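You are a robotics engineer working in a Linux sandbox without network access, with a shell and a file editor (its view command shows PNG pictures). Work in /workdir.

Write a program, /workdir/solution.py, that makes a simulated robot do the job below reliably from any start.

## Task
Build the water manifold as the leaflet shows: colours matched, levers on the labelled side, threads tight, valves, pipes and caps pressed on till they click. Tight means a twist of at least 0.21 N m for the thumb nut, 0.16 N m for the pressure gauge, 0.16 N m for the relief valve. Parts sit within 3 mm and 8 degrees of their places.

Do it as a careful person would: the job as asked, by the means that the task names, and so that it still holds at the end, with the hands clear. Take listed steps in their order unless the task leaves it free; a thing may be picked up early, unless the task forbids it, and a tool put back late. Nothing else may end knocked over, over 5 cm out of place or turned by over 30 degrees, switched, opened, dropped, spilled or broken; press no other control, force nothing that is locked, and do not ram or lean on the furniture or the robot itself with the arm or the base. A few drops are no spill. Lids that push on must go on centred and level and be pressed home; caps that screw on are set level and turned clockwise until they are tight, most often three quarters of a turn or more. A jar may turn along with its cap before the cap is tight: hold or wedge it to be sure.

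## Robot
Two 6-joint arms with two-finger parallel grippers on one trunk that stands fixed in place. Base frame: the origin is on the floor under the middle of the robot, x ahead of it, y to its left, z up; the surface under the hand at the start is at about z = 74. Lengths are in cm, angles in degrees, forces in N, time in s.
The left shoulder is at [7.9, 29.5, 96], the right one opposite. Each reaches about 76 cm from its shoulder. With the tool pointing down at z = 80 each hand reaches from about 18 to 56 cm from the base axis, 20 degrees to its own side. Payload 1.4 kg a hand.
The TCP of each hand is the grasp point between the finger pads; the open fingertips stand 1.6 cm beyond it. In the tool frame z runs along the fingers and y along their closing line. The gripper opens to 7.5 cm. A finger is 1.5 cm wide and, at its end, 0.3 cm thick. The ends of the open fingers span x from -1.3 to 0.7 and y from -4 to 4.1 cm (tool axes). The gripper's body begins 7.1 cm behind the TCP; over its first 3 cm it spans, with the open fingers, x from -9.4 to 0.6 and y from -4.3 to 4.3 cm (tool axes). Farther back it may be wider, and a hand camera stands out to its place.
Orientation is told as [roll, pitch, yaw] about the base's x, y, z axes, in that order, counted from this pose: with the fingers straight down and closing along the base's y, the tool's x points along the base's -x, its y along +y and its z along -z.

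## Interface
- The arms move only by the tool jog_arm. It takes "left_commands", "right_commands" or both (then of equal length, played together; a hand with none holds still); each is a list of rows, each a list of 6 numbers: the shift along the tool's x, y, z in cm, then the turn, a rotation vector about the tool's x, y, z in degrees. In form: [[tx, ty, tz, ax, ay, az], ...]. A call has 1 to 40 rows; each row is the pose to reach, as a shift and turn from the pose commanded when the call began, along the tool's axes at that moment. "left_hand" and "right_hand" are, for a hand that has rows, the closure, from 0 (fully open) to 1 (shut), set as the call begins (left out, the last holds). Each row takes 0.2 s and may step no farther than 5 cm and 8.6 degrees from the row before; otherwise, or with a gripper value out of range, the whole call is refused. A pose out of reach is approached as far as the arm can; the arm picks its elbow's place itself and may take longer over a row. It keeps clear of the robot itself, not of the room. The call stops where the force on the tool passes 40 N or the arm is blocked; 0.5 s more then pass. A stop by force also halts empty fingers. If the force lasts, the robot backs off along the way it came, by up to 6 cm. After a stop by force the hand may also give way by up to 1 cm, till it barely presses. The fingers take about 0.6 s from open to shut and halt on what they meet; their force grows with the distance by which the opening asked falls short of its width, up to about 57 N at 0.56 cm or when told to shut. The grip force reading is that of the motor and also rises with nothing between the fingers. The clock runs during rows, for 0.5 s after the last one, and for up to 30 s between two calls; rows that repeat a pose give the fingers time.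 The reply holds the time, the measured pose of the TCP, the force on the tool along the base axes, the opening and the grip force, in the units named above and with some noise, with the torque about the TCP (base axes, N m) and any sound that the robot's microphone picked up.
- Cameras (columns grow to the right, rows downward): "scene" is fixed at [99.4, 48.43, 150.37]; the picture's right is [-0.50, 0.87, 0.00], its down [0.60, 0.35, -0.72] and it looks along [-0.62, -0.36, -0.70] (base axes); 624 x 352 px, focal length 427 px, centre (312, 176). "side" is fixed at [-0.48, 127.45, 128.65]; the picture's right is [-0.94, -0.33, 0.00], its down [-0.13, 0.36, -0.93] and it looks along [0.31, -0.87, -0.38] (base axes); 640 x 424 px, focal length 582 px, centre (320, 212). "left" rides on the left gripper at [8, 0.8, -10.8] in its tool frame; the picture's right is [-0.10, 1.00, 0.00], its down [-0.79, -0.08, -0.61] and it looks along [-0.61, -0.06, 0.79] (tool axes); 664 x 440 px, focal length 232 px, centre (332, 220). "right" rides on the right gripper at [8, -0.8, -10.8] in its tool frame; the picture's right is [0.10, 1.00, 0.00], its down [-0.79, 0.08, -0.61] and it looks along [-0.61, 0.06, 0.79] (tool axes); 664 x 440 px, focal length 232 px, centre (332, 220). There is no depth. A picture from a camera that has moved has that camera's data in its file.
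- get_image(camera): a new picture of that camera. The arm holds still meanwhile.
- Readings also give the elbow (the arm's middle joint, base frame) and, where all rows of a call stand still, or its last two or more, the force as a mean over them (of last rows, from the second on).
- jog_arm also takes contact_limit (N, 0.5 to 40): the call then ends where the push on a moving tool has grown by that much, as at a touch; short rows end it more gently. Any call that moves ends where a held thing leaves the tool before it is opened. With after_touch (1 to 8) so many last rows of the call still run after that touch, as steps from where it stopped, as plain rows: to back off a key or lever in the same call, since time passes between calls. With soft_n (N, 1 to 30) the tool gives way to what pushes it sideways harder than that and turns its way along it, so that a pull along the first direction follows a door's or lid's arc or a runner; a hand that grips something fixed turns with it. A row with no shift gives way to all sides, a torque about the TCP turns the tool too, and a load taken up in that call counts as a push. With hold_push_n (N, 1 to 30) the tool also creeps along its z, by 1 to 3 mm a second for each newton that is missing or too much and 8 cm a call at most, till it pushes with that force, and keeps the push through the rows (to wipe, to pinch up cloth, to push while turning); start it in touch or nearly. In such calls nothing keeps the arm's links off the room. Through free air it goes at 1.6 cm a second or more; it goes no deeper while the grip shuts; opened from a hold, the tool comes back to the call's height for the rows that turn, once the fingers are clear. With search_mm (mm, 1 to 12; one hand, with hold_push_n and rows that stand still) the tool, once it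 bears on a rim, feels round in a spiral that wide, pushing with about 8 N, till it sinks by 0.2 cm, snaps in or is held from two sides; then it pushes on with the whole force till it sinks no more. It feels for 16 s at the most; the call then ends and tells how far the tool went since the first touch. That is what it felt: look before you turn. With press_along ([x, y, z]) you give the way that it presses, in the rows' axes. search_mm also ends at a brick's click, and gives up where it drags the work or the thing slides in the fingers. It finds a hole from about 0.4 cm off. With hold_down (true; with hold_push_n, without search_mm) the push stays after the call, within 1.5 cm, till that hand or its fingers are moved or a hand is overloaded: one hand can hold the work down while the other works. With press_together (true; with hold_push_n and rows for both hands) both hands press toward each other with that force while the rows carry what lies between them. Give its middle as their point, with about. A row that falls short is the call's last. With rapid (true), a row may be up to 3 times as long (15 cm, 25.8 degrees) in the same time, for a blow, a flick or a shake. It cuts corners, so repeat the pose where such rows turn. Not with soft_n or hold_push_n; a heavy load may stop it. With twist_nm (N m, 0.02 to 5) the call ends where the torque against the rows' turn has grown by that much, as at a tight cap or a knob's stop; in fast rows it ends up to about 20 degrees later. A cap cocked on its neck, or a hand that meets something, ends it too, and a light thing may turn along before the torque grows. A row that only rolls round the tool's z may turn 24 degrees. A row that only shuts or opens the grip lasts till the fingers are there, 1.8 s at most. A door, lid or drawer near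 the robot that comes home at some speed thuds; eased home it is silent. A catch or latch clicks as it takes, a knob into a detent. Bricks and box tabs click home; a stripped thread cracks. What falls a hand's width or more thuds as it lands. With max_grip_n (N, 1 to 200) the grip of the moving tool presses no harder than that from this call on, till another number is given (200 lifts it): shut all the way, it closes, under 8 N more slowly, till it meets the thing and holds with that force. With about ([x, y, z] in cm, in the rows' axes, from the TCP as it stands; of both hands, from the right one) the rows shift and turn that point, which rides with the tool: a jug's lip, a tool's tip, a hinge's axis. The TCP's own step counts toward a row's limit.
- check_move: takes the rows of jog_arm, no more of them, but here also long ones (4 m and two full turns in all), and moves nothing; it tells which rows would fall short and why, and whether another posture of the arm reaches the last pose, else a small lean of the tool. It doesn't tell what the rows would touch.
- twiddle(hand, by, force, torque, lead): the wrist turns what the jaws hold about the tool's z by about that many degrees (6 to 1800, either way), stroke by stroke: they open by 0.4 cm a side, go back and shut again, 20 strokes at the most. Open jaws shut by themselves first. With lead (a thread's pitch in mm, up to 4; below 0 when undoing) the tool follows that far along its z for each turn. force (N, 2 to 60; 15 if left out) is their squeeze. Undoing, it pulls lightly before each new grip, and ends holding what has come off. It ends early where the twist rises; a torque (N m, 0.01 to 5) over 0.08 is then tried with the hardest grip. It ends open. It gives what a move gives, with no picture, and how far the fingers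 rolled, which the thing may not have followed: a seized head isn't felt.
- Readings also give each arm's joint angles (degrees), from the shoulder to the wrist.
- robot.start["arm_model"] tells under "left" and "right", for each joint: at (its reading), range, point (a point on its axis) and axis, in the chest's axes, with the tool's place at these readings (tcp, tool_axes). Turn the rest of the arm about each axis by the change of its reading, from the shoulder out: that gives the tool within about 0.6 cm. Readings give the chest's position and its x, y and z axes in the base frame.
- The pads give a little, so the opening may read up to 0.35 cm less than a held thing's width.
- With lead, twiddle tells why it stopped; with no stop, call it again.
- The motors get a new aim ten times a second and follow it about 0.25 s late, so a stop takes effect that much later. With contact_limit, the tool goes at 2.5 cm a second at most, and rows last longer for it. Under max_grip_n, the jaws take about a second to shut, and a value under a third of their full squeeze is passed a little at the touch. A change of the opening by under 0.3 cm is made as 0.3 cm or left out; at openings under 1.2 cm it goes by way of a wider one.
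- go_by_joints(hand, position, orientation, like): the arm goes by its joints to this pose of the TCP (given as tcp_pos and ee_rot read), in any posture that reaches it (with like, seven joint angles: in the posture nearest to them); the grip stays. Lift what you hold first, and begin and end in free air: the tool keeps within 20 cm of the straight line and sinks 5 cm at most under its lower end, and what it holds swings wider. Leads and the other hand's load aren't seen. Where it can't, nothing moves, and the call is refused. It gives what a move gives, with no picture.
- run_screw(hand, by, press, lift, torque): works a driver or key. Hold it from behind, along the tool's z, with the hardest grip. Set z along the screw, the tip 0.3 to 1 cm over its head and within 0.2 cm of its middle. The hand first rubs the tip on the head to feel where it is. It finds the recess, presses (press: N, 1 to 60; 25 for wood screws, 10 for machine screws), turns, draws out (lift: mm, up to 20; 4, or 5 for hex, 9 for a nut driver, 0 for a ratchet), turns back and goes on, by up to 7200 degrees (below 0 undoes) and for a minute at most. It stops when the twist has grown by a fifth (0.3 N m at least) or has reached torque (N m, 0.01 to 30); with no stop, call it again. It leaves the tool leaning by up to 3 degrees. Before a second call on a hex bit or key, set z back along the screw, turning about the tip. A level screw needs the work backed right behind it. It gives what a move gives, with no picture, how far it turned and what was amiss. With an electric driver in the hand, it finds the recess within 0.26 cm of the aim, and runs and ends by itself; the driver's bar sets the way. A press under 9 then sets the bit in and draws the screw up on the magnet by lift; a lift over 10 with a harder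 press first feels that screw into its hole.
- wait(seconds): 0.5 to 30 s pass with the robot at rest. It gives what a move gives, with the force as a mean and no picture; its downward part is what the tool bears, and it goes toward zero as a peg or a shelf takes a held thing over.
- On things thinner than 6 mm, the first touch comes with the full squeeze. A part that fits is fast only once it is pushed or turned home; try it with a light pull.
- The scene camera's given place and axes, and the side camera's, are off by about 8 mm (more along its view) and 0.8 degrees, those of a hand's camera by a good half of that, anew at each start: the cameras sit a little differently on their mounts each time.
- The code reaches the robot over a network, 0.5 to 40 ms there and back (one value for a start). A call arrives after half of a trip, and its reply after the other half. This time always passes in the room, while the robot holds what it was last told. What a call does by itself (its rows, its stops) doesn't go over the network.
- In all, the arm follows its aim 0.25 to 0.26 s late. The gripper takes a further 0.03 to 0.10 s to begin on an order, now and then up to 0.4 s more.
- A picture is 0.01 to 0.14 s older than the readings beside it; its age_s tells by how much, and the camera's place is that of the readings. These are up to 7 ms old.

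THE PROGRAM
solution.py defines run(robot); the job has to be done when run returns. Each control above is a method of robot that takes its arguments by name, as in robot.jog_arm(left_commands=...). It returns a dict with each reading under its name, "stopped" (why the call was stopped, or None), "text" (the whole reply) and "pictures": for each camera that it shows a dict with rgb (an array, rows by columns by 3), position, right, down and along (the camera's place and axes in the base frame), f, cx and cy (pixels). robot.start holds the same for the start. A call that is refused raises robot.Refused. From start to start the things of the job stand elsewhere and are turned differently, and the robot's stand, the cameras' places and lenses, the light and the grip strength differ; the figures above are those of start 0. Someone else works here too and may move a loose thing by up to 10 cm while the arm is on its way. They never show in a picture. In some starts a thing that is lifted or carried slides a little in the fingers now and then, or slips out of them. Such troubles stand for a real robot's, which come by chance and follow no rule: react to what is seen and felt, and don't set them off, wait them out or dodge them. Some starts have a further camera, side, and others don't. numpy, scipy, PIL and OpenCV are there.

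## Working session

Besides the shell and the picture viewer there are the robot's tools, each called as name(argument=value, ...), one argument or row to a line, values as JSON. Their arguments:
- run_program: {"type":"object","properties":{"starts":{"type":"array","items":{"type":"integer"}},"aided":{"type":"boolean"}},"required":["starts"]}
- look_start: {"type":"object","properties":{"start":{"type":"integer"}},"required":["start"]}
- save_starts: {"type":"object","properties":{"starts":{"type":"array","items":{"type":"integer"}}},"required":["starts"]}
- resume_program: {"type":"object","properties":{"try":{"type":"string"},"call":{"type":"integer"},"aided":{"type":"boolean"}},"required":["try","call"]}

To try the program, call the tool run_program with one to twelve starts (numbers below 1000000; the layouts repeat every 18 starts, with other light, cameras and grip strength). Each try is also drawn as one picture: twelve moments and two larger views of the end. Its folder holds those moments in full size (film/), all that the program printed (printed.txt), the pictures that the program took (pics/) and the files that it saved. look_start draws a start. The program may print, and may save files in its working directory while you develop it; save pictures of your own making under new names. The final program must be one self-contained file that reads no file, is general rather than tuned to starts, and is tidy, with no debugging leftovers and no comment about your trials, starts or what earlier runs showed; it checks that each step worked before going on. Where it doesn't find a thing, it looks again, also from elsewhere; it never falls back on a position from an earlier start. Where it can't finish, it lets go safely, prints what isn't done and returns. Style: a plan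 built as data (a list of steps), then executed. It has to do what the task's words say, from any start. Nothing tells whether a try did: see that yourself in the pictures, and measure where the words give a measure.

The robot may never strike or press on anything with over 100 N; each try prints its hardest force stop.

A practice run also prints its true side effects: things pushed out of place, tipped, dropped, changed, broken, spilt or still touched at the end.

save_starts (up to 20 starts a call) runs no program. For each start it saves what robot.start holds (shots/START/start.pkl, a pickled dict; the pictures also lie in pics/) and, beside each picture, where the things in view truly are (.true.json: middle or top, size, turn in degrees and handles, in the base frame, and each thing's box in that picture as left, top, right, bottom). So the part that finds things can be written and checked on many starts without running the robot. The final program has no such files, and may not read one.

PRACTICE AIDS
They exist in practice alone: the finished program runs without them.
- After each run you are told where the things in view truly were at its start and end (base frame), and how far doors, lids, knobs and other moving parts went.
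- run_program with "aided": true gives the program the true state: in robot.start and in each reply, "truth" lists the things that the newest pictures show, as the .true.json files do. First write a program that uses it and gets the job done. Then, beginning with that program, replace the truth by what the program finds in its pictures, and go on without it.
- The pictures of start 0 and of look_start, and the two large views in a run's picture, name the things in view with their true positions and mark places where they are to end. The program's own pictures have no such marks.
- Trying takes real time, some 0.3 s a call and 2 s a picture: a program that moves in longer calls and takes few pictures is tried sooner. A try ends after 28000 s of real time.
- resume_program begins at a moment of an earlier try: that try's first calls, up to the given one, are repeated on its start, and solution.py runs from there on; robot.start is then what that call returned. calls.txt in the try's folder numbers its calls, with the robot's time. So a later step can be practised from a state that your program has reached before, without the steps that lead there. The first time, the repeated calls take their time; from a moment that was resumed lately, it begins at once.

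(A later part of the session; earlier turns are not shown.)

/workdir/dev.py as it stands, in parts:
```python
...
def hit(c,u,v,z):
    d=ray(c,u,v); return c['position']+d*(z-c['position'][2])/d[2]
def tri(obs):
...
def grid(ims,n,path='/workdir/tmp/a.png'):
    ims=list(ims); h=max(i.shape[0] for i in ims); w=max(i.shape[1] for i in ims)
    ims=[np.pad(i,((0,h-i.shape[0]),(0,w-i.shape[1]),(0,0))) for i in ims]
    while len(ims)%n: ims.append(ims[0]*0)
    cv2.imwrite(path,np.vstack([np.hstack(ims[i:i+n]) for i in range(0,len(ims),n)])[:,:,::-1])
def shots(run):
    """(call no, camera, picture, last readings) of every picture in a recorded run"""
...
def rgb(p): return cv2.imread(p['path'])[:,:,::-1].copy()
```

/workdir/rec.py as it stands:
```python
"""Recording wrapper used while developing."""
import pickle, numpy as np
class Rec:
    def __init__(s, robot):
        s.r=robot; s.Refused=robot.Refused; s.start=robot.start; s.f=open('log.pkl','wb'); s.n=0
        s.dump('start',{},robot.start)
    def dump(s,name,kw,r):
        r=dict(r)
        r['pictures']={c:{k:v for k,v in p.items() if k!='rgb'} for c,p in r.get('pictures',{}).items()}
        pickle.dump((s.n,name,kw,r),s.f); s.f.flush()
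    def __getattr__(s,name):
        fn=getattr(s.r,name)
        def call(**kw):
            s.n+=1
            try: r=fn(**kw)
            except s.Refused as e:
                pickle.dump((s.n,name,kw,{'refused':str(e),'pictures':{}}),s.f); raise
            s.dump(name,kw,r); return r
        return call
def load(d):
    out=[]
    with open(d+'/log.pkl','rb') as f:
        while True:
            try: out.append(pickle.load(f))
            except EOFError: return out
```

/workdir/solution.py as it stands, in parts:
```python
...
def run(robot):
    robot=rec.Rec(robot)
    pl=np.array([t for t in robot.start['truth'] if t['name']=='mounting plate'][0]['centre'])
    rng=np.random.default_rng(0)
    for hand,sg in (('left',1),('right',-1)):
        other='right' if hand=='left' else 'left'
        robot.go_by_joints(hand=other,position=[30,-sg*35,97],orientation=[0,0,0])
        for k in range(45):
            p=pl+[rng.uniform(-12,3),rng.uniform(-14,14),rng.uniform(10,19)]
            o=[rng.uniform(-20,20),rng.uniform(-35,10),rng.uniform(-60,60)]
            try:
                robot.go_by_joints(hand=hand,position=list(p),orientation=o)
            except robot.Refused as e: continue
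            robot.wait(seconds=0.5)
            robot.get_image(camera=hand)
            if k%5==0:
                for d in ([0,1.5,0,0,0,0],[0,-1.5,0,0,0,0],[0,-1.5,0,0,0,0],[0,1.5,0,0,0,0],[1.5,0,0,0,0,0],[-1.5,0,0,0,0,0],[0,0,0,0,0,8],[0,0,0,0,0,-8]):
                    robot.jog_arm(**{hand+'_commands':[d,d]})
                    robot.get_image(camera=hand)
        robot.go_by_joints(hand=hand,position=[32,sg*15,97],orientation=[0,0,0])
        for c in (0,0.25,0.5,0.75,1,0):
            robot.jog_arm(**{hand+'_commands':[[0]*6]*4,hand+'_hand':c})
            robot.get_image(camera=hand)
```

View /workdir/tmp/a.png

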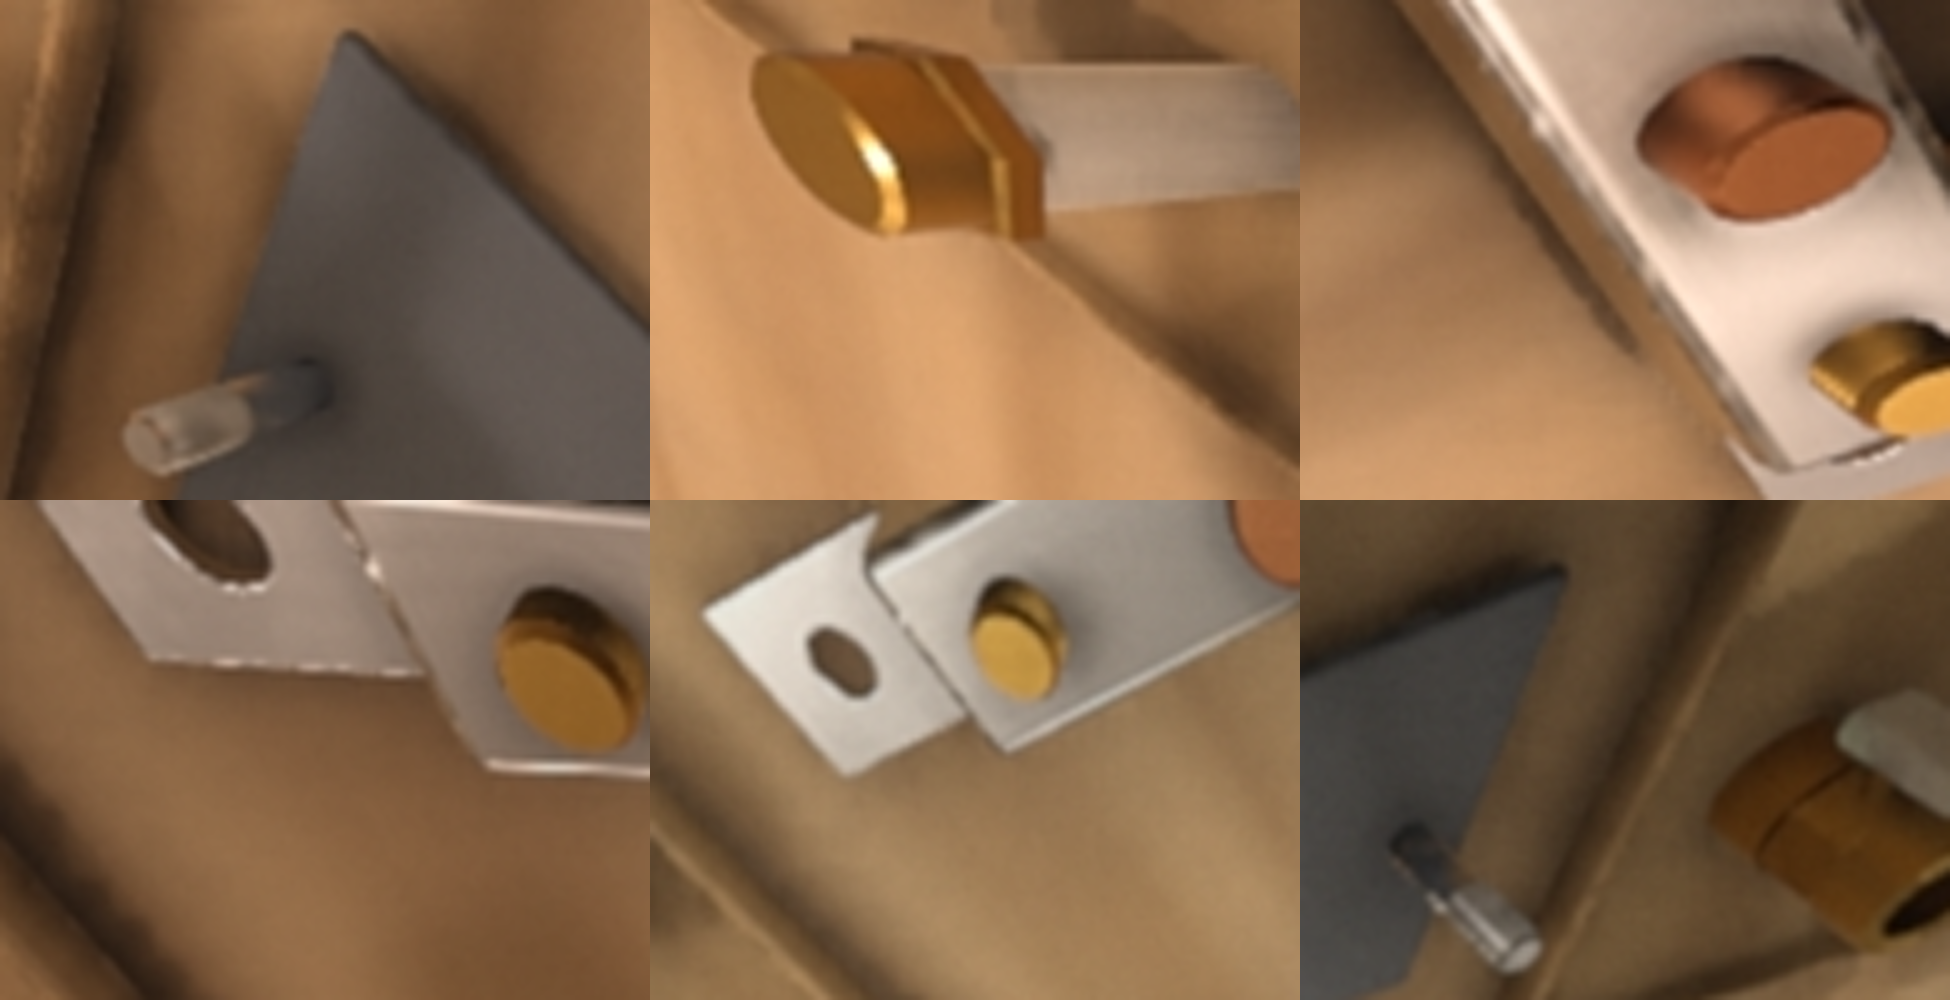

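```bash
cd /workdir; cat > ba.py <<'E'
from dev import *
import sys
from scipy.spatial.transform import Rotation as Rot
from scipy.optimize import least_squares
from scipy import ndimage as ni, sparse as sp
from scipy.sparse.linalg import spsolve
def camR(p): 
    R=np.stack([p['right'],p['down'],p['along']],1); return Rot.from_matrix(R).as_matrix()
def pj(R,t,f,P):
    Q=(P-t)@R; return np.stack([332+f*Q[:,0]/Q[:,2],220+f*Q[:,1]/Q[:,2]],1),Q[:,2]
def samp(im,uv):
    return cv2.remap(im,(uv[...,0]-.5).astype('f4'),(uv[...,1]-.5).astype('f4'),cv2.INTER_CUBIC,borderMode=cv2.BORDER_REPLICATE)
def plate_pts(c,t,th=0.4,n=40):
    P=[];T=[];N=[]
    for nx,ny in((1,0),(-1,0),(0,1),(0,-1)):
        s=np.linspace(-.96,.96,n if nx else n//2)
        nn=np.array([nx,ny,0.]);tt=np.array([ny,nx,0.])
        p=np.array([c[0],c[1],0])+nn*(4.5 if nx else 16.8)+np.outer(s,tt)*(16.8 if nx else 4.5)
        p[:,2]=np.where((t-p)@nn>0,74,74+th)
        P.append(p);T+= [tt]*len(p);N+=[nn]*len(p)
    return np.vstack(P),np.array(T),np.array(N)
def gmask(S):
    g=np.array([cv2.imread(s[2]['path']).max(2) for s in S[:60]]); 
    m=(np.percentile(g,90,axis=0)<125); m[:170]=0
    m=ni.binary_fill_holes(ni.binary_closing(np.pad(m,8,mode='edge'),iterations=4))[8:-8,8:-8]
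    l,n=ni.label(m); m=l==np.argmax(np.bincount(l[m])); return ni.binary_dilation(m,iterations=5)
def edges(im,R,t,f,c,rng,mask):
    P,T,N=plate_pts(c,t); uv,z=pj(R,t,f,P); d=pj(R,t,f,P+.01*T)[0]-uv; d/=np.linalg.norm(d,axis=1)[:,None]
    n=np.stack([d[:,1],-d[:,0]],1); n*=np.sign(((pj(R,t,f,P+.01*N)[0]-uv)*n).sum(1))[:,None]
    ok=(z>1)&(uv[:,0]>4)&(uv[:,0]<660)&(uv[:,1]>4)&(uv[:,1]<436); P,uv,n=P[ok],uv[ok],n[ok]
    if not len(P): return P,uv,n
    s=np.arange(-rng-3,rng+3.01,.5); q=uv[:,None]+s[None,:,None]*n[:,None]
    v=ni.gaussian_filter1d(samp(im,q),1.5,axis=1); bad=samp(mask.astype('f4'),q)>.2
    ch=(v[...,0]-v[...,2])/(v[...,0]+v[...,2]+5)
    lin=v[...,0]-v[...,2]*1.0
    g=np.gradient(lin,axis=1)/np.maximum(ni.maximum_filter1d(v[...,0],9,axis=1),30); 
    good=(np.roll(ch,5,1)<np.roll(ch,-5,1)-.12)&~bad&(np.roll(v[...,0],5,1)<170); g=g*good; g[:,:6]=0; g[:,-6:]=0
    k=g.argmax(1); i=np.arange(len(k)); a,b,cc=g[i,k-1],g[i,k],g[i,np.minimum(k+1,len(s)-1)]
    off=s[k]+.5*.5*(a-cc)/(a-2*b+cc-1e-9); ok=(b>.015)&(a>0)&(cc>0)
    return P[ok],(uv+off[:,None]*n)[ok],n[ok]
def fitplate(p,c,mask,R=None,t=None):
    im=rgb(p).astype('f4'); f=p['f']; R0,t0=camR(p),p['position']
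    if R is None: R,t=R0,t0
    piv=t0+R0@np.array([0,0,13.4])
    for rng in(45,30,20,10,5,3,2):
        P,q,n=edges(im,R,t,f,c,rng,mask)
        if len(P)<20: return None
        def pose(x):
            D=Rot.from_rotvec(x[:3]).as_matrix(); return D@R0,piv+D@(t0-piv)+x[3:]
        def res(x):
            e=((pj(*pose(x),f,P)[0]-q)*n).sum(1); sc=max(rng/8,.3); return np.r_[np.sign(e)*np.sqrt(np.log1p((e/sc)**2)),x[:3]/.08,x[3:]/.7]
        x0=Rot.from_matrix(R@R0.T).as_rotvec(); x0=np.r_[x0,t-piv-(R@R0.T)@(t0-piv)]
        x=least_squares(res,x0).x; R,t=pose(x)
    e=((pj(R,t,f,P)[0]-q)*n).sum(1)
    return R,t,P,q,n,e
if __name__=='__main__':
    run=sys.argv[1]; A=shots(run); out=[]
    c=np.array([t for t in A[0][2]['truth'] if t['name']=='mounting plate'][0]['centre'])
    for hand in('left','right'):
        S=[s for s in A if s[1]==hand][1:]; mask=gmask(S)
        for n,cam,p,r in S:
            o=fitplate(p,c,mask)
            if o is None: continue
            R,t,P,q,nn,e=o
            g=cv2.imread(p['path'],0); kp,de=cv2.SIFT_create(1500,contrastThreshold=.025,enable_precise_upscale=True).detectAndCompute(g,np.uint8(~mask))
            out.append(dict(n=n,hand=hand,p=p,r=r,R=R,t=t,P=P,q=q,nn=nn,e=e,kp=np.array([k.pt for k in kp])+.5,de=de.astype('u1'),mask=mask))
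        o=[d for d in out if d['hand']==hand]
        print(hand,len(S),len(o),np.percentile([np.sum(abs(d['e'])<.5) for d in o],[5,25,50]),np.median([np.median(abs(d['e'])) for d in o]))
    pickle.dump((c,out),open(run+'/fit.pkl','wb'))
E
time (python3 ba.py runs/004_start0 & python3 ba.py runs/004_start1; wait; python3 ba.py runs/004_start2)
cat > kin.py <<'E'
import numpy as np
from scipy.spatial.transform import Rotation as Rot
R0=np.diag([-1.,1,-1])
def toolR(e): return Rot.from_euler('xyz',e,degrees=True).as_matrix()@R0
def fk(m,q):
    R=np.eye(3);t=np.zeros(3);ax=[];pt=[]
    for j in (0,1,3,4,5,6):
        a=R@np.array(m['axis'][j]);a/=np.linalg.norm(a);p=R@np.array(m['point'][j])+t
        D=Rot.from_rotvec(a*np.radians(q[j]-m['at'][j])).as_matrix(); R=D@R;t=D@(t-p)+p; ax.append(a);pt.append(p+[0,0,96])
    return R@np.array(m['tool_axes']).T,R@np.array(m['tcp'])+t+[0,0,96],np.array(ax),np.array(pt)
E
python3 - <<'E'
import rec,numpy as np
from kin import *
L=rec.load('runs/004_start1'); M=L[0][3]['arm_model']
for h in('left','right'):
    E=[]
    for n,name,kw,r in L:
        if 'left_tcp_pos' in r:
            R,t,_,_=fk(M[h],r[h+'_joint angles']); E.append(np.r_[t-r[h+'_tcp_pos'],np.degrees(Rot.from_matrix(R@toolR(r[h+'_ee_rot']).T).as_rotvec())])
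    print(np.mean(E,0).round(3),np.std(E,0).round(3))
E
```

```text
left 92 20 [1.9  6.75 7.  ] 0.8835570663132618
right 37 1 [6. 6. 6.] 0.9253388419962241
left 106 1 [61. 61. 61.] 0.06998625481540628
right 91 5 [5.2 6.  7. ] 0.7175470441868199
left 97 5 [4.4 6.  6. ] 0.8794811423971876
right 34 18 [ 6.1 10.  11. ] 0.8302468806208367
[ 0.01  -0.001 -0.003  0.004 -0.027 -0.01 ] [0.023 0.019 0.021 0.05  0.048 0.05 ]
[-0.001  0.011 -0.01   0.003  0.008  0.011] [0.019 0.02  0.023 0.038 0.047 0.049]
real	0m17.266s
user	0m24.894s
sys	0m0.862s
```

```bash
cd /workdir; python3 - <<'E'
from ba import *
A=shots('runs/004_start1'); c=np.array([35.5,-1,76.7])
S=[s for s in A if s[1]=='left'][1:]; mask=gmask(S); print(mask.mean())
ims=[]
for n,cam,p,r in S[2:70:33]:
    im=rgb(p); P,q,nn=edges(im.astype('f4'),camR(p),p['position'],p['f'],c,45,mask)
    im[mask]//=2
    for u in q: cv2.circle(im,np.int32(u),2,(0,255,0),-1)
    ims.append(im); print(len(P))
grid(ims,3)
E
```

```text
0.18438869112814896
83
69
98
```

View /workdir/tmp/a.png

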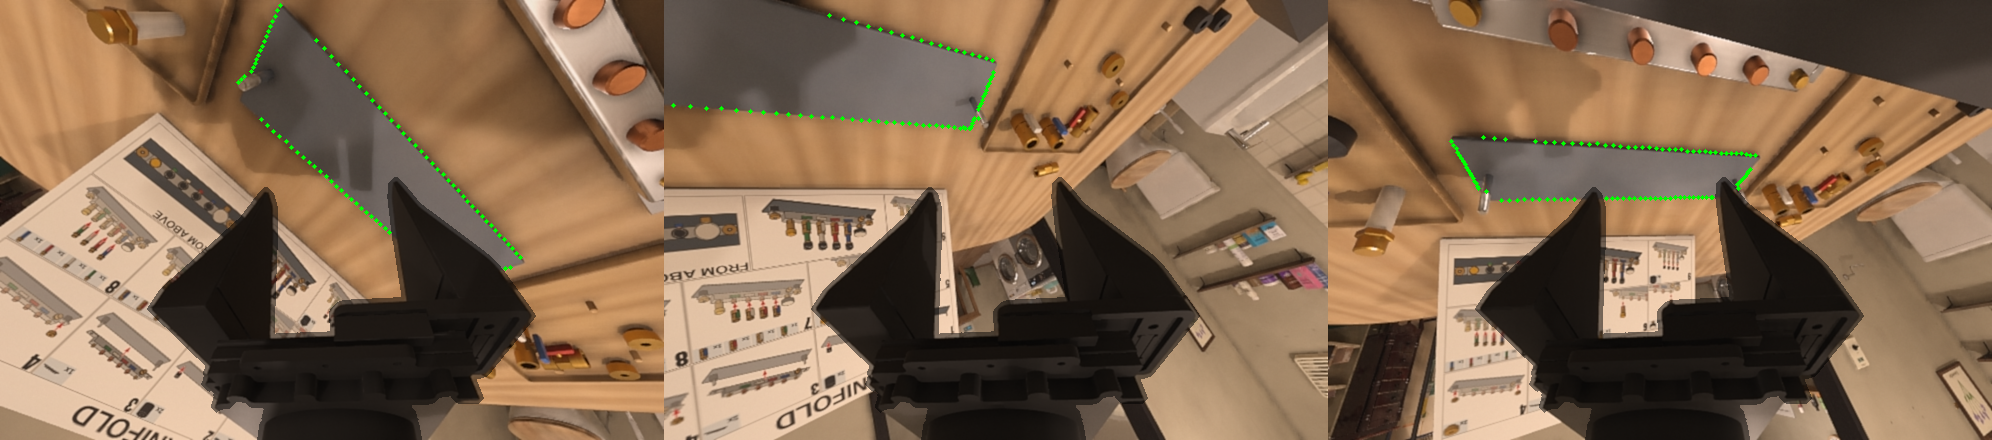

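```bash
cd /workdir; sed -i 's/x=least_squares(res,x0).x; R,t=pose(x)/x=x0+least_squares(lambda d:res(x0+d),np.zeros(6),x_scale=[.05]*3+[1]*3).x; R,t=pose(x)/' ba.py
time (python3 ba.py runs/004_start0 & python3 ba.py runs/004_start1; wait; python3 ba.py runs/004_start2)
cat > ba2.py <<'E'
from ba import *
run=sys.argv[1]; c,V=pickle.load(open(run+'/fit.pkl','rb'))
V=[v for v in V if np.sum(abs(v['e'])<.5)>35]
N=len(V); print(N)
def rays(v,kp): 
    d=np.c_[(kp-[332,220])/v['p']['f'],np.ones(len(kp))]@v['R'].T; return d/np.linalg.norm(d,axis=1)[:,None]
for v in V: v['d']=rays(v,v['kp']); de=v['de'].astype('f4'); v['dn']=np.sqrt(de/de.sum(1)[:,None])
par={}
def find(a):
    while par.setdefault(a,a)!=a: par[a]=par[par[a]]; a=par[a]
    return a
rng=np.random.default_rng(0)
for i in range(N):
    cost=[np.linalg.norm(V[i]['t']-w['t'])/15+Rot.from_matrix(V[i]['R']@w['R'].T).magnitude() for w in V]
    for j in np.argsort(cost)[1:36]:
        if j<i and rng.random()<.5: continue
        a,b=V[i],V[j]; s=a['dn']@b['dn'].T; k=s.argmax(1); ii=np.arange(len(k)); s1=s[ii,k]; mut=s.argmax(0)[k]==ii; s[ii,k]=0; s2=s.max(1)
        ok=mut&(np.sqrt(2-2*np.minimum(s1,1))<.7*np.sqrt(2-2*np.minimum(s2,1)))
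        B=b['t']-a['t']; nrm=np.cross(B,a['d']); nrm/=np.linalg.norm(nrm,axis=1)[:,None]+1e-9
        ok&=abs((nrm*b['d'][k]).sum(1))<.015+.15/np.linalg.norm(B)
        for x,y in zip(ii[ok],k[ok]): par[find((i,x))]=find((j,y))
T={}
for a in list(par): T.setdefault(find(a),[]).append(a)
obs=[];X=[]
for tr in T.values():
    if len(tr)<4 or len({a[0] for a in tr})<len(tr): continue
    D=np.array([V[i]['d'][k] for i,k in tr]);C=np.array([V[i]['t'] for i,k in tr])
    if np.linalg.norm(C.std(0))<3: continue
    M=np.eye(3)-D[:,:,None]*D[:,None]; x=np.linalg.solve(M.sum(0)+1e-9*np.eye(3),(M@C[:,:,None]).sum(0))[:,0]
    w=x-C; ang=np.arccos(np.clip((w*D).sum(1)/np.linalg.norm(w,axis=1),-1,1))
    if np.median(ang)>.015 or np.linalg.norm(x-c)>500: continue
    obs+=[(i,len(X),*V[i]['kp'][k]) for (i,k),a in zip(tr,ang) if a<.04]; X.append(x)
obs=np.array(obs);X=np.array(X);ci=obs[:,0].astype(int);pi=obs[:,1].astype(int); print('tracks',len(X),len(obs))
R=np.array([v['R'] for v in V]);t=np.array([v['t'] for v in V]);f=np.array([v['p']['f'] for v in V]);hd=np.array([v['hand']=='right' for v in V])*1
ei=np.concatenate([[i]*len(v['P']) for i,v in enumerate(V)]);EP=np.vstack([v['P'] for v in V]);Eq=np.vstack([v['q'] for v in V]);En=np.vstack([v['nn'] for v in V])
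top=EP[:,2]>74.1
g=np.zeros(12) # f, k1, cx, cy per hand; dz top, edge bias, extra half width, unused
def pr(i,P,R,t,g):
    Q=np.einsum('nij,ni->nj',R[i],P-t[i]); x=Q[:,:2]/Q[:,2:]; G=g[:8].reshape(2,4)[hd[i]]
    return (f[i]+G[:,0])[:,None]*x*(1+G[:,1]*.01*(x**2).sum(1))[:,None]+[332,220]+G[:,2:]
def resid(R,t,X,g):
    P=EP.copy();P[top,2]+=g[8]*.1; dx=P[:,0]-c[0]; side=abs(abs(dx)-4.5)<1e-6; P[side,0]+=np.sign(dx[side])*g[10]*.1
    return np.r_[(pr(ci,X[pi],R,t,g)-obs[:,2:]).ravel(),((pr(ei,P,R,t,g)-Eq)*En).sum(1)+g[9]]
rc=np.r_[np.repeat(ci,2),ei];rp=np.repeat(pi,2);m=len(rc)
for it in range(15):
    r=resid(R,t,X,g); rows=[];cols=[];vals=[]
    for k in range(6):
        d=np.eye(6)[k]*1e-5; rows.append(np.arange(m));cols.append(rc*6+k);vals.append((resid(Rot.from_rotvec(d[:3]).as_matrix()@R,t+d[3:],X,g)-r)/1e-5)
    for k in range(3):
        rows.append(np.arange(len(rp)));cols.append(6*N+rp*3+k);vals.append(((resid(R,t,X+np.eye(3)[k]*1e-5,g)-r)/1e-5)[:len(rp)])
    for k in range(12):
        rows.append(np.arange(m));cols.append(np.full(m,6*N+3*len(X)+k));vals.append((resid(R,t,X,g+np.eye(12)[k]*1e-5)-r)/1e-5)
    J=sp.csr_matrix((np.concatenate(vals),(np.concatenate(rows),np.concatenate(cols))))
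    sc=max(.35,2*.6**it); w=1/(1+(r/sc)**2); H=(J.T@sp.diags(w)@J).tocsc()
    lam=np.r_[np.full(6*N,1e-3),np.full(3*len(X),1e-4),np.full(12,1e-2)]
    d=-spsolve(H+sp.diags(lam),J.T@(w*r),permc_spec='MMD_AT_PLUS_A')
    dc=d[:6*N].reshape(N,6);R=Rot.from_rotvec(dc[:,:3]).as_matrix()@R;t=t+dc[:,3:];X=X+d[6*N:-12].reshape(-1,3);g=g+d[-12:]
print('med',np.median(abs(r[:len(rp)])),np.median(abs(r[len(rp):])),'g',g.round(2))
for i,v in enumerate(V):
    v['R']=R[i];v['t']=t[i];v['nf']=int((ci==i).sum())
    for k in('kp','de','dn','d','mask'): v.pop(k)
pickle.dump((c,V,X),open(run+'/ba.pkl','wb'))
E
time (python3 ba2.py runs/004_start0 & python3 ba2.py runs/004_start1; wait; python3 ba2.py runs/004_start2)
```

```text
left 92 92 [67.2 85.  96.5] 0.1123934270517332
right 37 37 [69.8 74.  87. ] 0.054384451475511665
left 106 106 [58.75 82.   89.5 ] 0.08084198678613265
right 91 91 [69.  79.5 97. ] 0.0934691185037006
left 97 97 [65.8 85.  94. ] 0.07636202326789336
right 34 34 [69.   72.75 87.5 ] 0.06938077884184976
129
tracks 2021 22171
med 0.14234695965535593 0.10075419395868282 g [-0.06 -0.03  0.06  0.03 -0.14 -0.02 -0.11  0.13 -0.14 -0.12 -0.25  0.  ]
197
tracks 3086 35108
med 0.13685358240076084 0.09662644541587137 g [-0.08  0.    0.01  0.06 -0.03 -0.01 -0.04 -0.14 -0.25 -0.11 -0.2   0.  ]
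131
tracks 1913 20455
med 0.13249647955916544 0.08125730822233654 g [-0.08 -0.    0.07  0.09  0.1  -0.03 -0.09  0.09  0.03 -0.14 -0.29  0.  ]
real	0m47.633s
user	1m12.783s
sys	0m1.102s

real	6m12.515s
user	8m18.314s
sys	0m6.249s
```

```bash
cd /workdir; cat > em.py <<'E'
from ba import *
from kin import *
import rec
np.set_printoptions(precision=2,suppress=True,linewidth=170)
def data(run,hand):
    c,V,X=pickle.load(open(run+'/ba.pkl','rb')); L=rec.load(run); M=L[0][3]['arm_model'][hand]
    hist={};prev=None;dq=np.zeros(7)
    for n,name,kw,r in L:
        if 'left_tcp_pos' in r:
            q=np.array(r[hand+'_joint angles'])
            if prev is not None: dq=np.where(abs(q-prev)>.25,q-prev,dq)
            prev=q
        hist[n]=dq.copy()
    out=[]
    for v in V:
        if v['hand']!=hand or v['nf']<25: continue
        r=v['r'];q=np.array(r[hand+'_joint angles']); Rt,tt,ax,pt=fk(M,q); Rn,tn=camR(v['p']),v['p']['position']
        # error twist about tcp in world
        D=v['R']@Rn.T; w=Rot.from_matrix(D).as_rotvec(); tcp=np.array(r[hand+'_tcp_pos']); dp=v['t']+D@(tcp-tn)-tcp
        out.append(dict(n=v['n'],q=q[[0,1,3,4,5,6]],w=w,dp=dp,Rt=Rt,tcp=tcp,ax=ax,pt=pt,dq=hist[v['n']][[0,1,3,4,5,6]],R=v['R'],t=v['t'],Rn=Rn,tn=tn,F=np.r_[r[hand+'_ft_force'],r[hand+'_moment']]))
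    return out
if __name__=='__main__':
  for s in range(3):
    for hand in('left','right'):
        D=data(f'runs/004_start{s}',hand)
        W=np.array([np.degrees(d['Rt'].T@d['w']) for d in D]);P=np.array([d['Rt'].T@d['dp'] for d in D])
        print(s,hand,len(D),'tool rot',W.mean(0),W.std(0),'tool dp',P.mean(0),P.std(0),'| world rot sd',np.degrees([d['w'] for d in D]).std(0),'dp',np.mean([d['dp'] for d in D],0),np.std([d['dp'] for d in D],0))
  D=data('runs/004_start1','left')
  for d in D[:24]: print(d['n'],d['q'],np.degrees(d['Rt'].T@d['w']),d['dp'],np.sign(d['dq']).astype(int))
E
python3 em.py
```

```text
0 left 92 tool rot [1.05 0.66 2.44] [0.74 0.44 0.28] tool dp [ 0.23 -0.23  0.86] [0.23 0.19 0.18] | world rot sd [0.92 0.66 0.38] dp [ 0.01 -0.14 -0.91] [0.17 0.2  0.21]
0 right 37 tool rot [ 0.71  1.4  -1.62] [0.61 0.7  0.4 ] tool dp [ 0.27 -0.38  1.06] [0.43 0.23 0.13] | world rot sd [0.49 0.3  0.13] dp [ 0.23 -0.4  -1.15] [0.11 0.19 0.17]
1 left 106 tool rot [-2.47  0.08  5.59] [0.48 1.81 0.61] tool dp [-0.69  0.92  0.74] [0.4  0.31 0.22] | world rot sd [1.29 0.79 0.4 ] dp [ 0.73  1.03 -0.57] [0.34 0.25 0.31]
1 right 91 tool rot [ 1.44  1.18 -2.79] [0.96 1.33 0.6 ] tool dp [-0.1  -0.49  0.62] [0.45 0.25 0.2 ] | world rot sd [0.69 0.48 0.15] dp [ 0.35 -0.53 -0.66] [0.16 0.18 0.23]
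2 left 97 tool rot [-2.23  0.84  2.53] [0.62 1.4  0.56] tool dp [-0.03 -0.1   0.91] [0.32 0.2  0.23] | world rot sd [0.77 0.41 0.22] dp [ 0.28  0.05 -0.88] [0.28 0.23 0.21]
2 right 34 tool rot [ 1.39 -2.22 -1.7 ] [1.24 0.63 0.43] tool dp [ 1.22  0.48 -0.6 ] [0.4  0.26 0.35] | world rot sd [0.25 0.29 0.42] dp [-1.4   0.03  0.13] [0.31 0.54 0.22]
4 [49.2 27.  98.7 34.5 91.4 98.5] [-2.6  -2.27  5.28] [ 0.36  1.33 -1.35] [ 1  1  1 -1  1  1]
6 [ 49.5  25.9 103.3  32.4  91.5  98.9] [-2.67 -2.27  5.14] [ 0.47  1.45 -1.38] [ 1 -1  1 -1  1  1]
8 [49.2 27.3 98.9 34.2 91.4 98.8] [-2.57 -2.22  5.28] [ 0.34  1.3  -1.34] [-1  1 -1  1  1  1]
10 [49.1 29.6 94.4 36.1 91.4 98.6] [-2.61 -2.21  5.38] [ 0.29  1.24 -1.36] [-1  1 -1  1  1  1]
12 [49.2 28.  98.9 34.5 91.4 98.7] [-2.66 -2.2   5.3 ] [ 0.34  1.33 -1.38] [-1 -1  1 -1  1  1]
14 [ 51.2  27.9  98.6  34.5  91.9 100.6] [-2.56 -2.36  5.18] [ 0.47  1.44 -1.38] [ 1 -1 -1 -1  1  1]
16 [49.3 27.8 99.  34.2 91.6 98.9] [-2.62 -2.23  5.36] [ 0.28  1.29 -1.37] [-1 -1  1 -1 -1 -1]
18 [49.3 27.9 97.4 35.  91.6 91.1] [-2.86 -1.78  5.36] [ 0.38  1.27 -1.32] [-1 -1 -1  1 -1 -1]
20 [49.3 27.9 99.  34.2 91.5 98.6] [-2.61 -2.24  5.37] [ 0.3   1.32 -1.37] [-1 -1  1 -1 -1  1]
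23 [ 51.5  29.   84.6  65.3 107.1  -8.3] [-1.01  2.89  5.78] [ 1.04  0.44 -0.2 ] [ 1  1 -1  1  1 -1]
27 [ 50.2  21.5 106.1  36.8  89.   67. ] [-3.35 -0.37  5.24] [ 0.7   1.29 -1.08] [-1 -1  1 -1 -1  1]
31 [ 52.8  43.9  65.8  64.6 102.9  30.5] [-2.71  1.72  5.59] [ 1.03  0.96 -0.43] [ 1  1 -1  1  1 -1]
33 [ 51.6  42.6  69.   63.4 102.9  28.9] [-2.63  1.8   5.87] [ 0.83  0.81 -0.45] [-1 -1  1 -1  1 -1]
35 [ 52.9  43.6  66.1  64.4 103.1  30.3] [-2.71  1.8   5.61] [ 1.07  1.04 -0.42] [ 1  1 -1  1  1  1]
37 [ 54.4  46.4  62.1  66.2 103.2  31.7] [-2.73  1.64  5.66] [ 1.06  0.96 -0.43] [ 1  1 -1  1  1  1]
39 [ 53.2  45.1  64.9  65.2 103.2  30.6] [-2.7   1.71  5.91] [ 0.84  0.83 -0.47] [-1 -1  1 -1  1 -1]
41 [ 53.7  41.7  71.3  62.4 103.2  31.2] [-2.77  1.72  5.65] [ 1.06  1.02 -0.44] [ 1 -1  1 -1  1  1]
43 [ 53.2  43.8  65.9  64.4 103.2  30.6] [-2.64  1.59  5.91] [ 0.83  0.82 -0.38] [-1  1 -1  1  1 -1]
45 [ 53.5  44.8  64.7  64.9 103.2  23.5] [-2.46  2.1   5.49] [ 1.07  0.89 -0.44] [ 1  1 -1  1  1 -1]
47 [ 53.1  44.8  65.3  64.9 103.3  30.3] [-2.7   1.67  5.97] [ 0.87  0.82 -0.43] [-1  1  1  1  1  1]
50 [35.5 10.8 99.1 60.4 87.1 14.2] [-2.13  2.62  5.03] [ 0.63  0.71 -0.64] [-1 -1  1 -1 -1 -1]
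54 [44.6 18.4 94.2 72.9 80.5 -7.8] [-1.43  2.9   4.52] [ 1.08  0.59 -0.55] [ 1  1 -1  1 -1 -1]
57 [ 66.1  33.4  78.4  46.1 106.6  11.6] [-1.75  2.7   6.23] [ 1.01  0.75 -0.61] [ 1  1 -1 -1  1  1]
60 [ 61.9  46.9  60.9  72.1 111.3  82.6] [-2.47 -1.56  6.29] [ 0.8   1.22 -0.46] [-1  1 -1  1  1  1]
```

```bash
cd /workdir; cat > em2.py <<'E'
from em import *
def sk(a): return np.array([[0,-a[2],a[1]],[a[2],0,-a[0]],[-a[1],a[0],0]])
def grav(d):
    # torque of point masses (kg) about each joint
    pt=d['pt']; ms=[(1,(pt[1]+pt[2])/2,1.4),(2,(pt[2]+pt[3])/2,1.0),(3,pt[4],.45),(4,pt[5],.4),(5,(pt[5]+d['tcp'])/2,.7)]
    return np.array([sum(d['ax'][j]@np.cross((p-pt[j])/100,[0,0,-9.81*m]) for k,p,m in ms if k>=j) for j in range(6)])
def cols(d,terms):
    C={}
    def tw(a,p): return np.r_[a,np.cross(a,d['tcp']-p)*np.pi/180]   # deg, cm per deg
    J=[tw(d['ax'][j],d['pt'][j]) for j in range(6)]
    for k in range(3):
        C[f'mr{k}']=tw(d['Rt'][:,k],d['tn']); C[f'mt{k}']=np.r_[0,0,0,d['Rt'][:,k]]
    for j in range(6):
        if j<5: C[f'o{j}']=J[j]
        if 'b' in terms: C[f'b{j}']=J[j]*np.sign(d['dq'][j])
        if 'g' in terms and 0<j<5: C[f'g{j}']=J[j]*grav(d)[j]
        if 's' in terms: C[f's{j}']=J[j]*np.radians(d['q'][j]-[0,0,90,60,90,0][j])
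        if 'h' in terms: C[f'hs{j}']=J[j]*np.sin(np.radians(d['q'][j]));C[f'hc{j}']=J[j]*np.cos(np.radians(d['q'][j]))
    if 'B' in terms:
        for k in range(3):
            if k<2: C[f'Br{k}']=tw(np.eye(3)[k],d['pt'][0])
            C[f'Bt{k}']=np.r_[0,0,0,np.eye(3)[k]]
    return C
def fit(D,terms,show=False,prior=3):
    W=np.array([1/.1]*3+[1/.04]*3)
    A=np.array([np.array(list(cols(d,terms).values())).T*W[:,None] for d in D]);y=np.array([np.r_[np.degrees(d['w']),d['dp']]*W for d in D])
    names=list(cols(D[0],terms)); A2=A.reshape(-1,len(names));y2=y.ravel();w=np.ones(len(y2))
    for it in range(5):
        x=np.linalg.solve(A2.T@(A2*w[:,None])+np.eye(len(names))/prior**2,A2.T@(w*y2)); r=y2-A2@x; w=1/(1+(r/3)**2)
    r=r.reshape(-1,6)/W
    print('  ',terms.ljust(6),'rms',r.std(0), ' '.join(f'{n}={v:.2f}' for n,v in zip(names,x)) if show else '')
    return r
if __name__=='__main__':
  for s in range(3):
    for hand in('left','right'):
        D=data(f'runs/004_start{s}',hand); print(s,hand)
        if len(D)>60:
            for t in('','B','b','bB','bg','bs','bsB','bgsB','bhB'): fit(D,t)
        fit(D,'bg',True)
E
python3 em2.py
```

```text
0 left
          rms [0.21 0.21 0.18 0.09 0.1  0.08] 
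   B      rms [0.13 0.15 0.12 0.07 0.07 0.04] 
   b      rms [0.22 0.21 0.17 0.07 0.08 0.09] 
   bB     rms [0.12 0.15 0.09 0.06 0.06 0.03] 
   bg     rms [0.16 0.12 0.17 0.06 0.08 0.09] 
   bs     rms [0.18 0.11 0.19 0.07 0.07 0.1 ] 
   bsB    rms [0.06 0.07 0.09 0.05 0.06 0.03] 
   bgsB   rms [0.04 0.05 0.09 0.05 0.06 0.02] 
   bhB    rms [0.06 0.06 0.09 0.05 0.06 0.03] 
   bg     rms [0.16 0.12 0.17 0.06 0.08 0.09] mr0=0.58 mt0=0.11 mr1=-0.66 mt1=0.14 mr2=3.01 mt2=0.48 o0=-0.75 b0=-0.09 o1=-0.27 b1=-0.03 g1=0.07 o2=-0.34 b2=-0.01 g2=0.16 o3=-0.40 b3=-0.01 g3=0.44 o4=-1.54 b4=0.02 g4=0.22 b5=-0.02
0 right
   bg     rms [0.13 0.12 0.14 0.07 0.07 0.05] mr0=-0.01 mt0=-0.22 mr1=0.01 mt1=-0.29 mr2=-1.84 mt2=0.60 o0=-0.30 b0=-0.10 o1=0.64 b1=-0.02 g1=0.03 o2=-0.98 b2=0.02 g2=0.12 o3=0.80 b3=0.04 g3=0.52 o4=0.41 b4=0.00 g4=1.07 b5=0.04
1 left
          rms [0.19 0.26 0.15 0.15 0.25 0.16] 
   B      rms [0.16 0.18 0.13 0.08 0.07 0.05] 
   b      rms [0.16 0.26 0.12 0.14 0.25 0.16] 
   bB     rms [0.15 0.18 0.09 0.07 0.06 0.04] 
   bg     rms [0.29 0.19 0.12 0.08 0.19 0.08] 
   bs     rms [0.3  0.19 0.16 0.1  0.17 0.09] 
   bsB    rms [0.09 0.1  0.09 0.06 0.05 0.03] 
   bgsB   rms [0.06 0.07 0.09 0.05 0.05 0.03] 
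   bhB    rms [0.08 0.08 0.09 0.06 0.05 0.03] 
   bg     rms [0.29 0.19 0.12 0.08 0.19 0.08] mr0=0.38 mt0=-0.65 mr1=-0.08 mt1=1.07 mr2=5.34 mt2=0.33 o0=-0.25 b0=-0.14 o1=2.59 b1=-0.05 g1=-0.08 o2=-3.93 b2=-0.03 g2=0.41 o3=2.76 b3=-0.04 g3=0.41 o4=1.78 b4=-0.10 g4=-0.48 b5=-0.02
1 right
          rms [0.24 0.16 0.21 0.12 0.14 0.16] 
   B      rms [0.17 0.13 0.12 0.07 0.06 0.03] 
   b      rms [0.25 0.14 0.19 0.1  0.11 0.15] 
   bB     rms [0.17 0.12 0.07 0.04 0.04 0.03] 
   bg     rms [0.24 0.12 0.18 0.08 0.11 0.11] 
   bs     rms [0.26 0.14 0.23 0.09 0.08 0.13] 
   bsB    rms [0.07 0.07 0.06 0.04 0.04 0.03] 
   bgsB   rms [0.05 0.05 0.06 0.03 0.03 0.02] 
   bhB    rms [0.06 0.06 0.06 0.03 0.03 0.03] 
   bg     rms [0.24 0.12 0.18 0.08 0.11 0.11] mr0=-0.26 mt0=-0.15 mr1=-0.49 mt1=-0.45 mr2=-3.16 mt2=0.16 o0=-0.59 b0=-0.14 o1=2.28 b1=-0.00 g1=-0.02 o2=-4.60 b2=0.03 g2=0.53 o3=2.44 b3=-0.02 g3=0.07 o4=0.54 b4=-0.06 g4=0.46 b5=-0.04
2 left
          rms [0.24 0.19 0.19 0.14 0.2  0.15] 
   B      rms [0.12 0.14 0.13 0.06 0.08 0.03] 
   b      rms [0.25 0.2  0.17 0.12 0.19 0.14] 
   bB     rms [0.1  0.14 0.08 0.05 0.06 0.04] 
   bg     rms [0.24 0.17 0.17 0.1  0.17 0.12] 
   bs     rms [0.26 0.18 0.28 0.11 0.1  0.12] 
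   bsB    rms [0.05 0.08 0.08 0.04 0.06 0.02] 
   bgsB   rms [0.04 0.06 0.08 0.04 0.05 0.02] 
   bhB    rms [0.05 0.07 0.08 0.04 0.05 0.02] 
   bg     rms [0.24 0.17 0.17 0.1  0.17 0.12] mr0=-0.02 mt0=-0.16 mr1=-0.16 mt1=-0.30 mr2=2.30 mt2=0.48 o0=-0.14 b0=-0.10 o1=1.87 b1=-0.04 g1=-0.02 o2=-2.77 b2=0.02 g2=0.24 o3=2.05 b3=0.01 g3=0.57 o4=1.44 b4=0.03 g4=-0.36 b5=-0.01
2 right
   bg     rms [0.26 0.23 0.11 0.08 0.16 0.11] mr0=0.54 mt0=1.54 mr1=-0.20 mt1=-0.19 mr2=-0.22 mt2=-0.67 o0=1.74 b0=-0.07 o1=-2.11 b1=-0.06 g1=0.12 o2=2.63 b2=-0.06 g2=-0.18 o3=-2.97 b3=-0.00 g3=0.58 o4=2.16 b4=0.09 g4=0.48 b5=0.02
```

```bash
cd /workdir; python3 - <<'E'
from em2 import *
for s,hand in((0,'left'),(1,'left'),(1,'right'),(2,'left')):
    D=data(f'runs/004_start{s}',hand); print(s,hand)
    fit(D,'bgB'); fit(D,'bghB'); r=fit(D,'bgsB',True)
print(np.round([grav(d) for d in D[::12]],1))
# residual about joint 1, by sign of last move
for d,e in list(zip(D,r))[:30]: print(d['n'],d['q'][0],round(d['dq'][0],1),e,d['F'][:3])
E
```

```text
0 left
   bgB    rms [0.04 0.05 0.09 0.05 0.06 0.02] 
   bghB   rms [0.04 0.04 0.09 0.05 0.05 0.02] 
   bgsB   rms [0.04 0.05 0.09 0.05 0.06 0.02] mr0=0.60 mt0=0.04 mr1=-0.38 mt1=0.22 mr2=2.77 mt2=0.35 o0=-0.71 b0=-0.10 s0=0.05 o1=0.41 b1=-0.01 g1=0.03 s1=0.13 o2=0.05 b2=0.02 g2=0.07 s2=-0.03 o3=0.07 b3=-0.01 g3=0.39 s3=-0.06 o4=-2.26 b4=-0.01 g4=1.80 s4=0.73 b5=-0.02 s5=-0.03 Br0=0.22 Bt0=0.27 Br1=-1.26 Bt1=-0.02 Bt2=-0.50
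1 left
   bgB    rms [0.07 0.07 0.09 0.05 0.05 0.03] 
   bghB   rms [0.06 0.06 0.08 0.06 0.05 0.03] 
   bgsB   rms [0.06 0.07 0.09 0.05 0.05 0.03] mr0=0.33 mt0=-0.54 mr1=0.15 mt1=1.05 mr2=4.52 mt2=0.04 o0=0.46 b0=-0.11 s0=0.13 o1=0.25 b1=-0.03 g1=-0.02 s1=0.35 o2=0.15 b2=0.00 g2=0.04 s2=-0.13 o3=2.55 b3=-0.02 g3=0.56 s3=-0.10 o4=1.61 b4=-0.04 g4=2.25 s4=1.27 b5=-0.02 s5=0.01 Br0=-0.13 Bt0=1.17 Br1=-0.47 Bt1=-0.37 Bt2=-0.53
1 right
   bgB    rms [0.05 0.05 0.07 0.03 0.03 0.02] 
   bghB   rms [0.04 0.05 0.06 0.03 0.03 0.02] 
   bgsB   rms [0.05 0.05 0.06 0.03 0.03 0.02] mr0=-0.28 mt0=-0.15 mr1=-0.30 mt1=-0.41 mr2=-2.52 mt2=-0.04 o0=-0.25 b0=-0.12 s0=0.21 o1=0.85 b1=-0.01 g1=-0.03 s1=0.57 o2=-0.51 b2=0.01 g2=0.18 s2=-0.03 o3=2.24 b3=-0.01 g3=0.32 s3=-0.04 o4=-0.12 b4=-0.01 g4=1.00 s4=0.05 b5=-0.03 s5=-0.01 Br0=-0.02 Bt0=1.10 Br1=-1.25 Bt1=0.35 Bt2=-0.55
2 left
   bgB    rms [0.04 0.06 0.08 0.04 0.05 0.02] 
   bghB   rms [0.03 0.05 0.08 0.04 0.05 0.02] 
   bgsB   rms [0.04 0.06 0.08 0.04 0.05 0.02] mr0=0.09 mt0=-0.14 mr1=0.19 mt1=-0.20 mr2=1.78 mt2=0.10 o0=0.19 b0=-0.11 s0=0.01 o1=1.23 b1=-0.01 g1=-0.06 s1=0.72 o2=-0.38 b2=0.01 g2=0.09 s2=-0.05 o3=2.19 b3=-0.01 g3=0.37 s3=-0.13 o4=0.83 b4=-0.03 g4=1.25 s4=0.41 b5=-0.02 s5=-0.01 Br0=0.25 Bt0=1.00 Br1=-1.52 Bt1=-0.25 Bt2=-0.77
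[[ 0.   9.7  5.5  0.8  0.2 -0.1]
 [ 0.  11.1  5.4  0.3 -0.1  0. ]
 [ 0.  10.7  5.3  0.3 -0.2  0. ]
 [ 0.   8.9  5.1  0.  -0.3  0. ]
 [ 0.   8.2  5.8  0.8 -0.   0. ]
 [ 0.   8.8  5.   0.2 -0.2  0. ]
 [ 0.   7.7  5.2  0.7 -0.3  0. ]
 [ 0.   7.4  5.  -0.   0.1 -0. ]
 [ 0.   7.3  5.1  0.   0.1 -0. ]]
4 29.2 26.2 [-0.05 -0.   -0.07  0.01 -0.02  0.05] [-0.2  0.9  1.6]
6 29.1 26.2 [ 0.   -0.   -0.22 -0.11 -0.14 -0.01] [ 2.6 -1.3 -0.6]
8 29.3 26.2 [-0.02 -0.01 -0.    0.02 -0.   -0.01] [-2.8  0.8  0.9]
10 29.4 26.2 [-0.03  0.02  0.04  0.03  0.03 -0.  ] [-2.8  0.5  0.1]
12 29.3 26.2 [-0.04  0.03 -0.07 -0.04 -0.06  0.02] [ 2.1 -1.2  0.5]
14 31.2 1.9 [ 0.   -0.09  0.04  0.04 -0.   -0.03] [ 1.5 -0.2  0. ]
16 29.4 -1.8 [-0.02 -0.06 -0.03  0.01 -0.01  0.01] [-1.2  0.2 -0.2]
18 29.4 -1.8 [ 0.   -0.14  0.18  0.02 -0.01 -0.01] [-6.9  3.2 -0.4]
20 29.4 -1.8 [-0.   -0.01 -0.03 -0.01  0.   -0.04] [ 2.8 -1.9 -0.2]
23 31.3 2.0 [ 0.07 -0.01  0.02 -0.03  0.09 -0.  ] [-0.6  0.3 -0.4]
27 28.5 -2.8 [ 0.01  0.03 -0.05 -0.03 -0.    0.01] [ 2.1 -1.6  1.2]
31 35.3 6.8 [0.01 0.07 0.02 0.   0.04 0.03] [-2.5  3.3  0. ]
33 33.8 -1.5 [ 0.02  0.06 -0.04 -0.04 -0.01 -0.01] [ 2.5 -2.  -0.2]
35 35.2 1.4 [-0.01  0.06  0.02  0.01  0.04 -0.  ] [-2.9  1.5 -0.5]
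37 37.1 1.9 [-0.02  0.07 -0.03 -0.04  0.    0.  ] [-2.6  2.1 -1.3]
39 35.5 -1.6 [ 0.03  0.07 -0.05 -0.04 -0.    0.01] [ 2.7 -2.2 -0.7]
41 35.6 -1.6 [ 0.03  0.04 -0.01  0.04  0.04 -0.01] [ 7.6 -5.2  0.1]
43 35.5 -1.6 [-0.03 -0.03 -0.02 -0.03 -0.02  0.06] [-7.8  5.5 -1.4]
45 35.9 0.4 [ 0.02  0.07  0.05 -0.01  0.06  0.02] [-2.8  0.9 -0.3]
47 35.6 -0.3 [ 0.05  0.07 -0.05 -0.03 -0.01  0.02] [ 1.  -1.1  1.4]
50 13.9 -21.7 [0.09 0.02 0.26 0.01 0.19 0.01] [ 1.9 -0.9  0.3]
53 41.4 27.4 [-0.02 -0.1  -0.24 -0.08 -0.19  0.02] [-2.5  2.4 -0.6]
56 22.7 -18.5 [ 0.19  0.08  0.06  0.09 -0.07  0.09] [ 1.7 -1.7  0.2]
59 47.6 24.8 [-0.05 -0.03 -0.24 -0.13 -0.16  0.01] [ 1.5 -0.5  1.7]
62 44.2 -3.4 [ 0.01 -0.01 -0.02  0.   -0.01 -0.  ] [-2.4  2.6 -0.4]
64 43.4 -0.8 [ 0.02  0.04 -0.03 -0.03 -0.   -0.01] [ 1.9 -1.   0.1]
66 44.0 0.6 [-0.    0.03  0.08  0.03  0.04 -0.01] [-2.1  1.9 -1.1]
68 44.7 0.7 [-0.03  0.03  0.02  0.01  0.06  0.03] [-1.9  2.8 -0.1]
70 44.3 -0.4 [ 0.02  0.04 -0.04 -0.01 -0.02 -0.01] [ 2.7 -3.4  0.8]
72 45.6 1.3 [ 0.01  0.06  0.03  0.    0.03 -0.01] [ 2.3 -3.8 -0.9]
```

```bash
cd /workdir
cat > solution.py <<'E'
import sys; sys.path.insert(0,'/workdir')
import numpy as np, rec
from kin import *
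np.set_printoptions(precision=2,suppress=True,linewidth=170)
def run(robot):
    robot=rec.Rec(robot); h='left'
    robot.go_by_joints(hand='right',position=[30,-35,97],orientation=[0,0,0])
    P=np.array([42.,14,88]); 
    def show(tag,r,P): print(tag,np.array(r[h+'_tcp_pos'])-P,r[h+'_ee_rot'],r[h+'_ft_force'],r['time'])
    def jog(rows,**kw): return robot.jog_arm(**{h+'_commands':[list(map(float,x)) for x in rows]},**kw)
    r=robot.go_by_joints(hand=h,position=list(P),orientation=[0,0,0]); show('gbj',r,P)
    for k in range(3): show('wait',robot.wait(seconds=1),P)
    for ax in range(3):
        for sg in (1,1,1,1,-1,-1,-1,-1,-1,-1,1,1):
            d=np.eye(3)[ax]*.1*sg; P=P+R0@d; show(f'ax{ax} {sg}',jog([[*d,0,0,0]]),P)
    rng=np.random.default_rng(0)
    for mode in ('plain','hold','slow','dither'):
        for k in range(4):
            d=rng.normal(size=3); d*=4/np.linalg.norm(d); P=P+R0@d
            rows=[[*(d*s),0,0,0] for s in (.5,1)]
            if mode=='hold': rows+=[rows[-1]]*5
            if mode=='slow': rows=[[*(d*s),0,0,0] for s in (.3,.6,.8,.9,.95,.98,1)]
            if mode=='dither': rows+=[[*(d+np.array([1,1,1])*a*(-1)**i),0,0,0] for i,a in enumerate(np.linspace(.6,0,10))]
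            show(mode,jog(rows),P)
E
```

```text
(no output)
```

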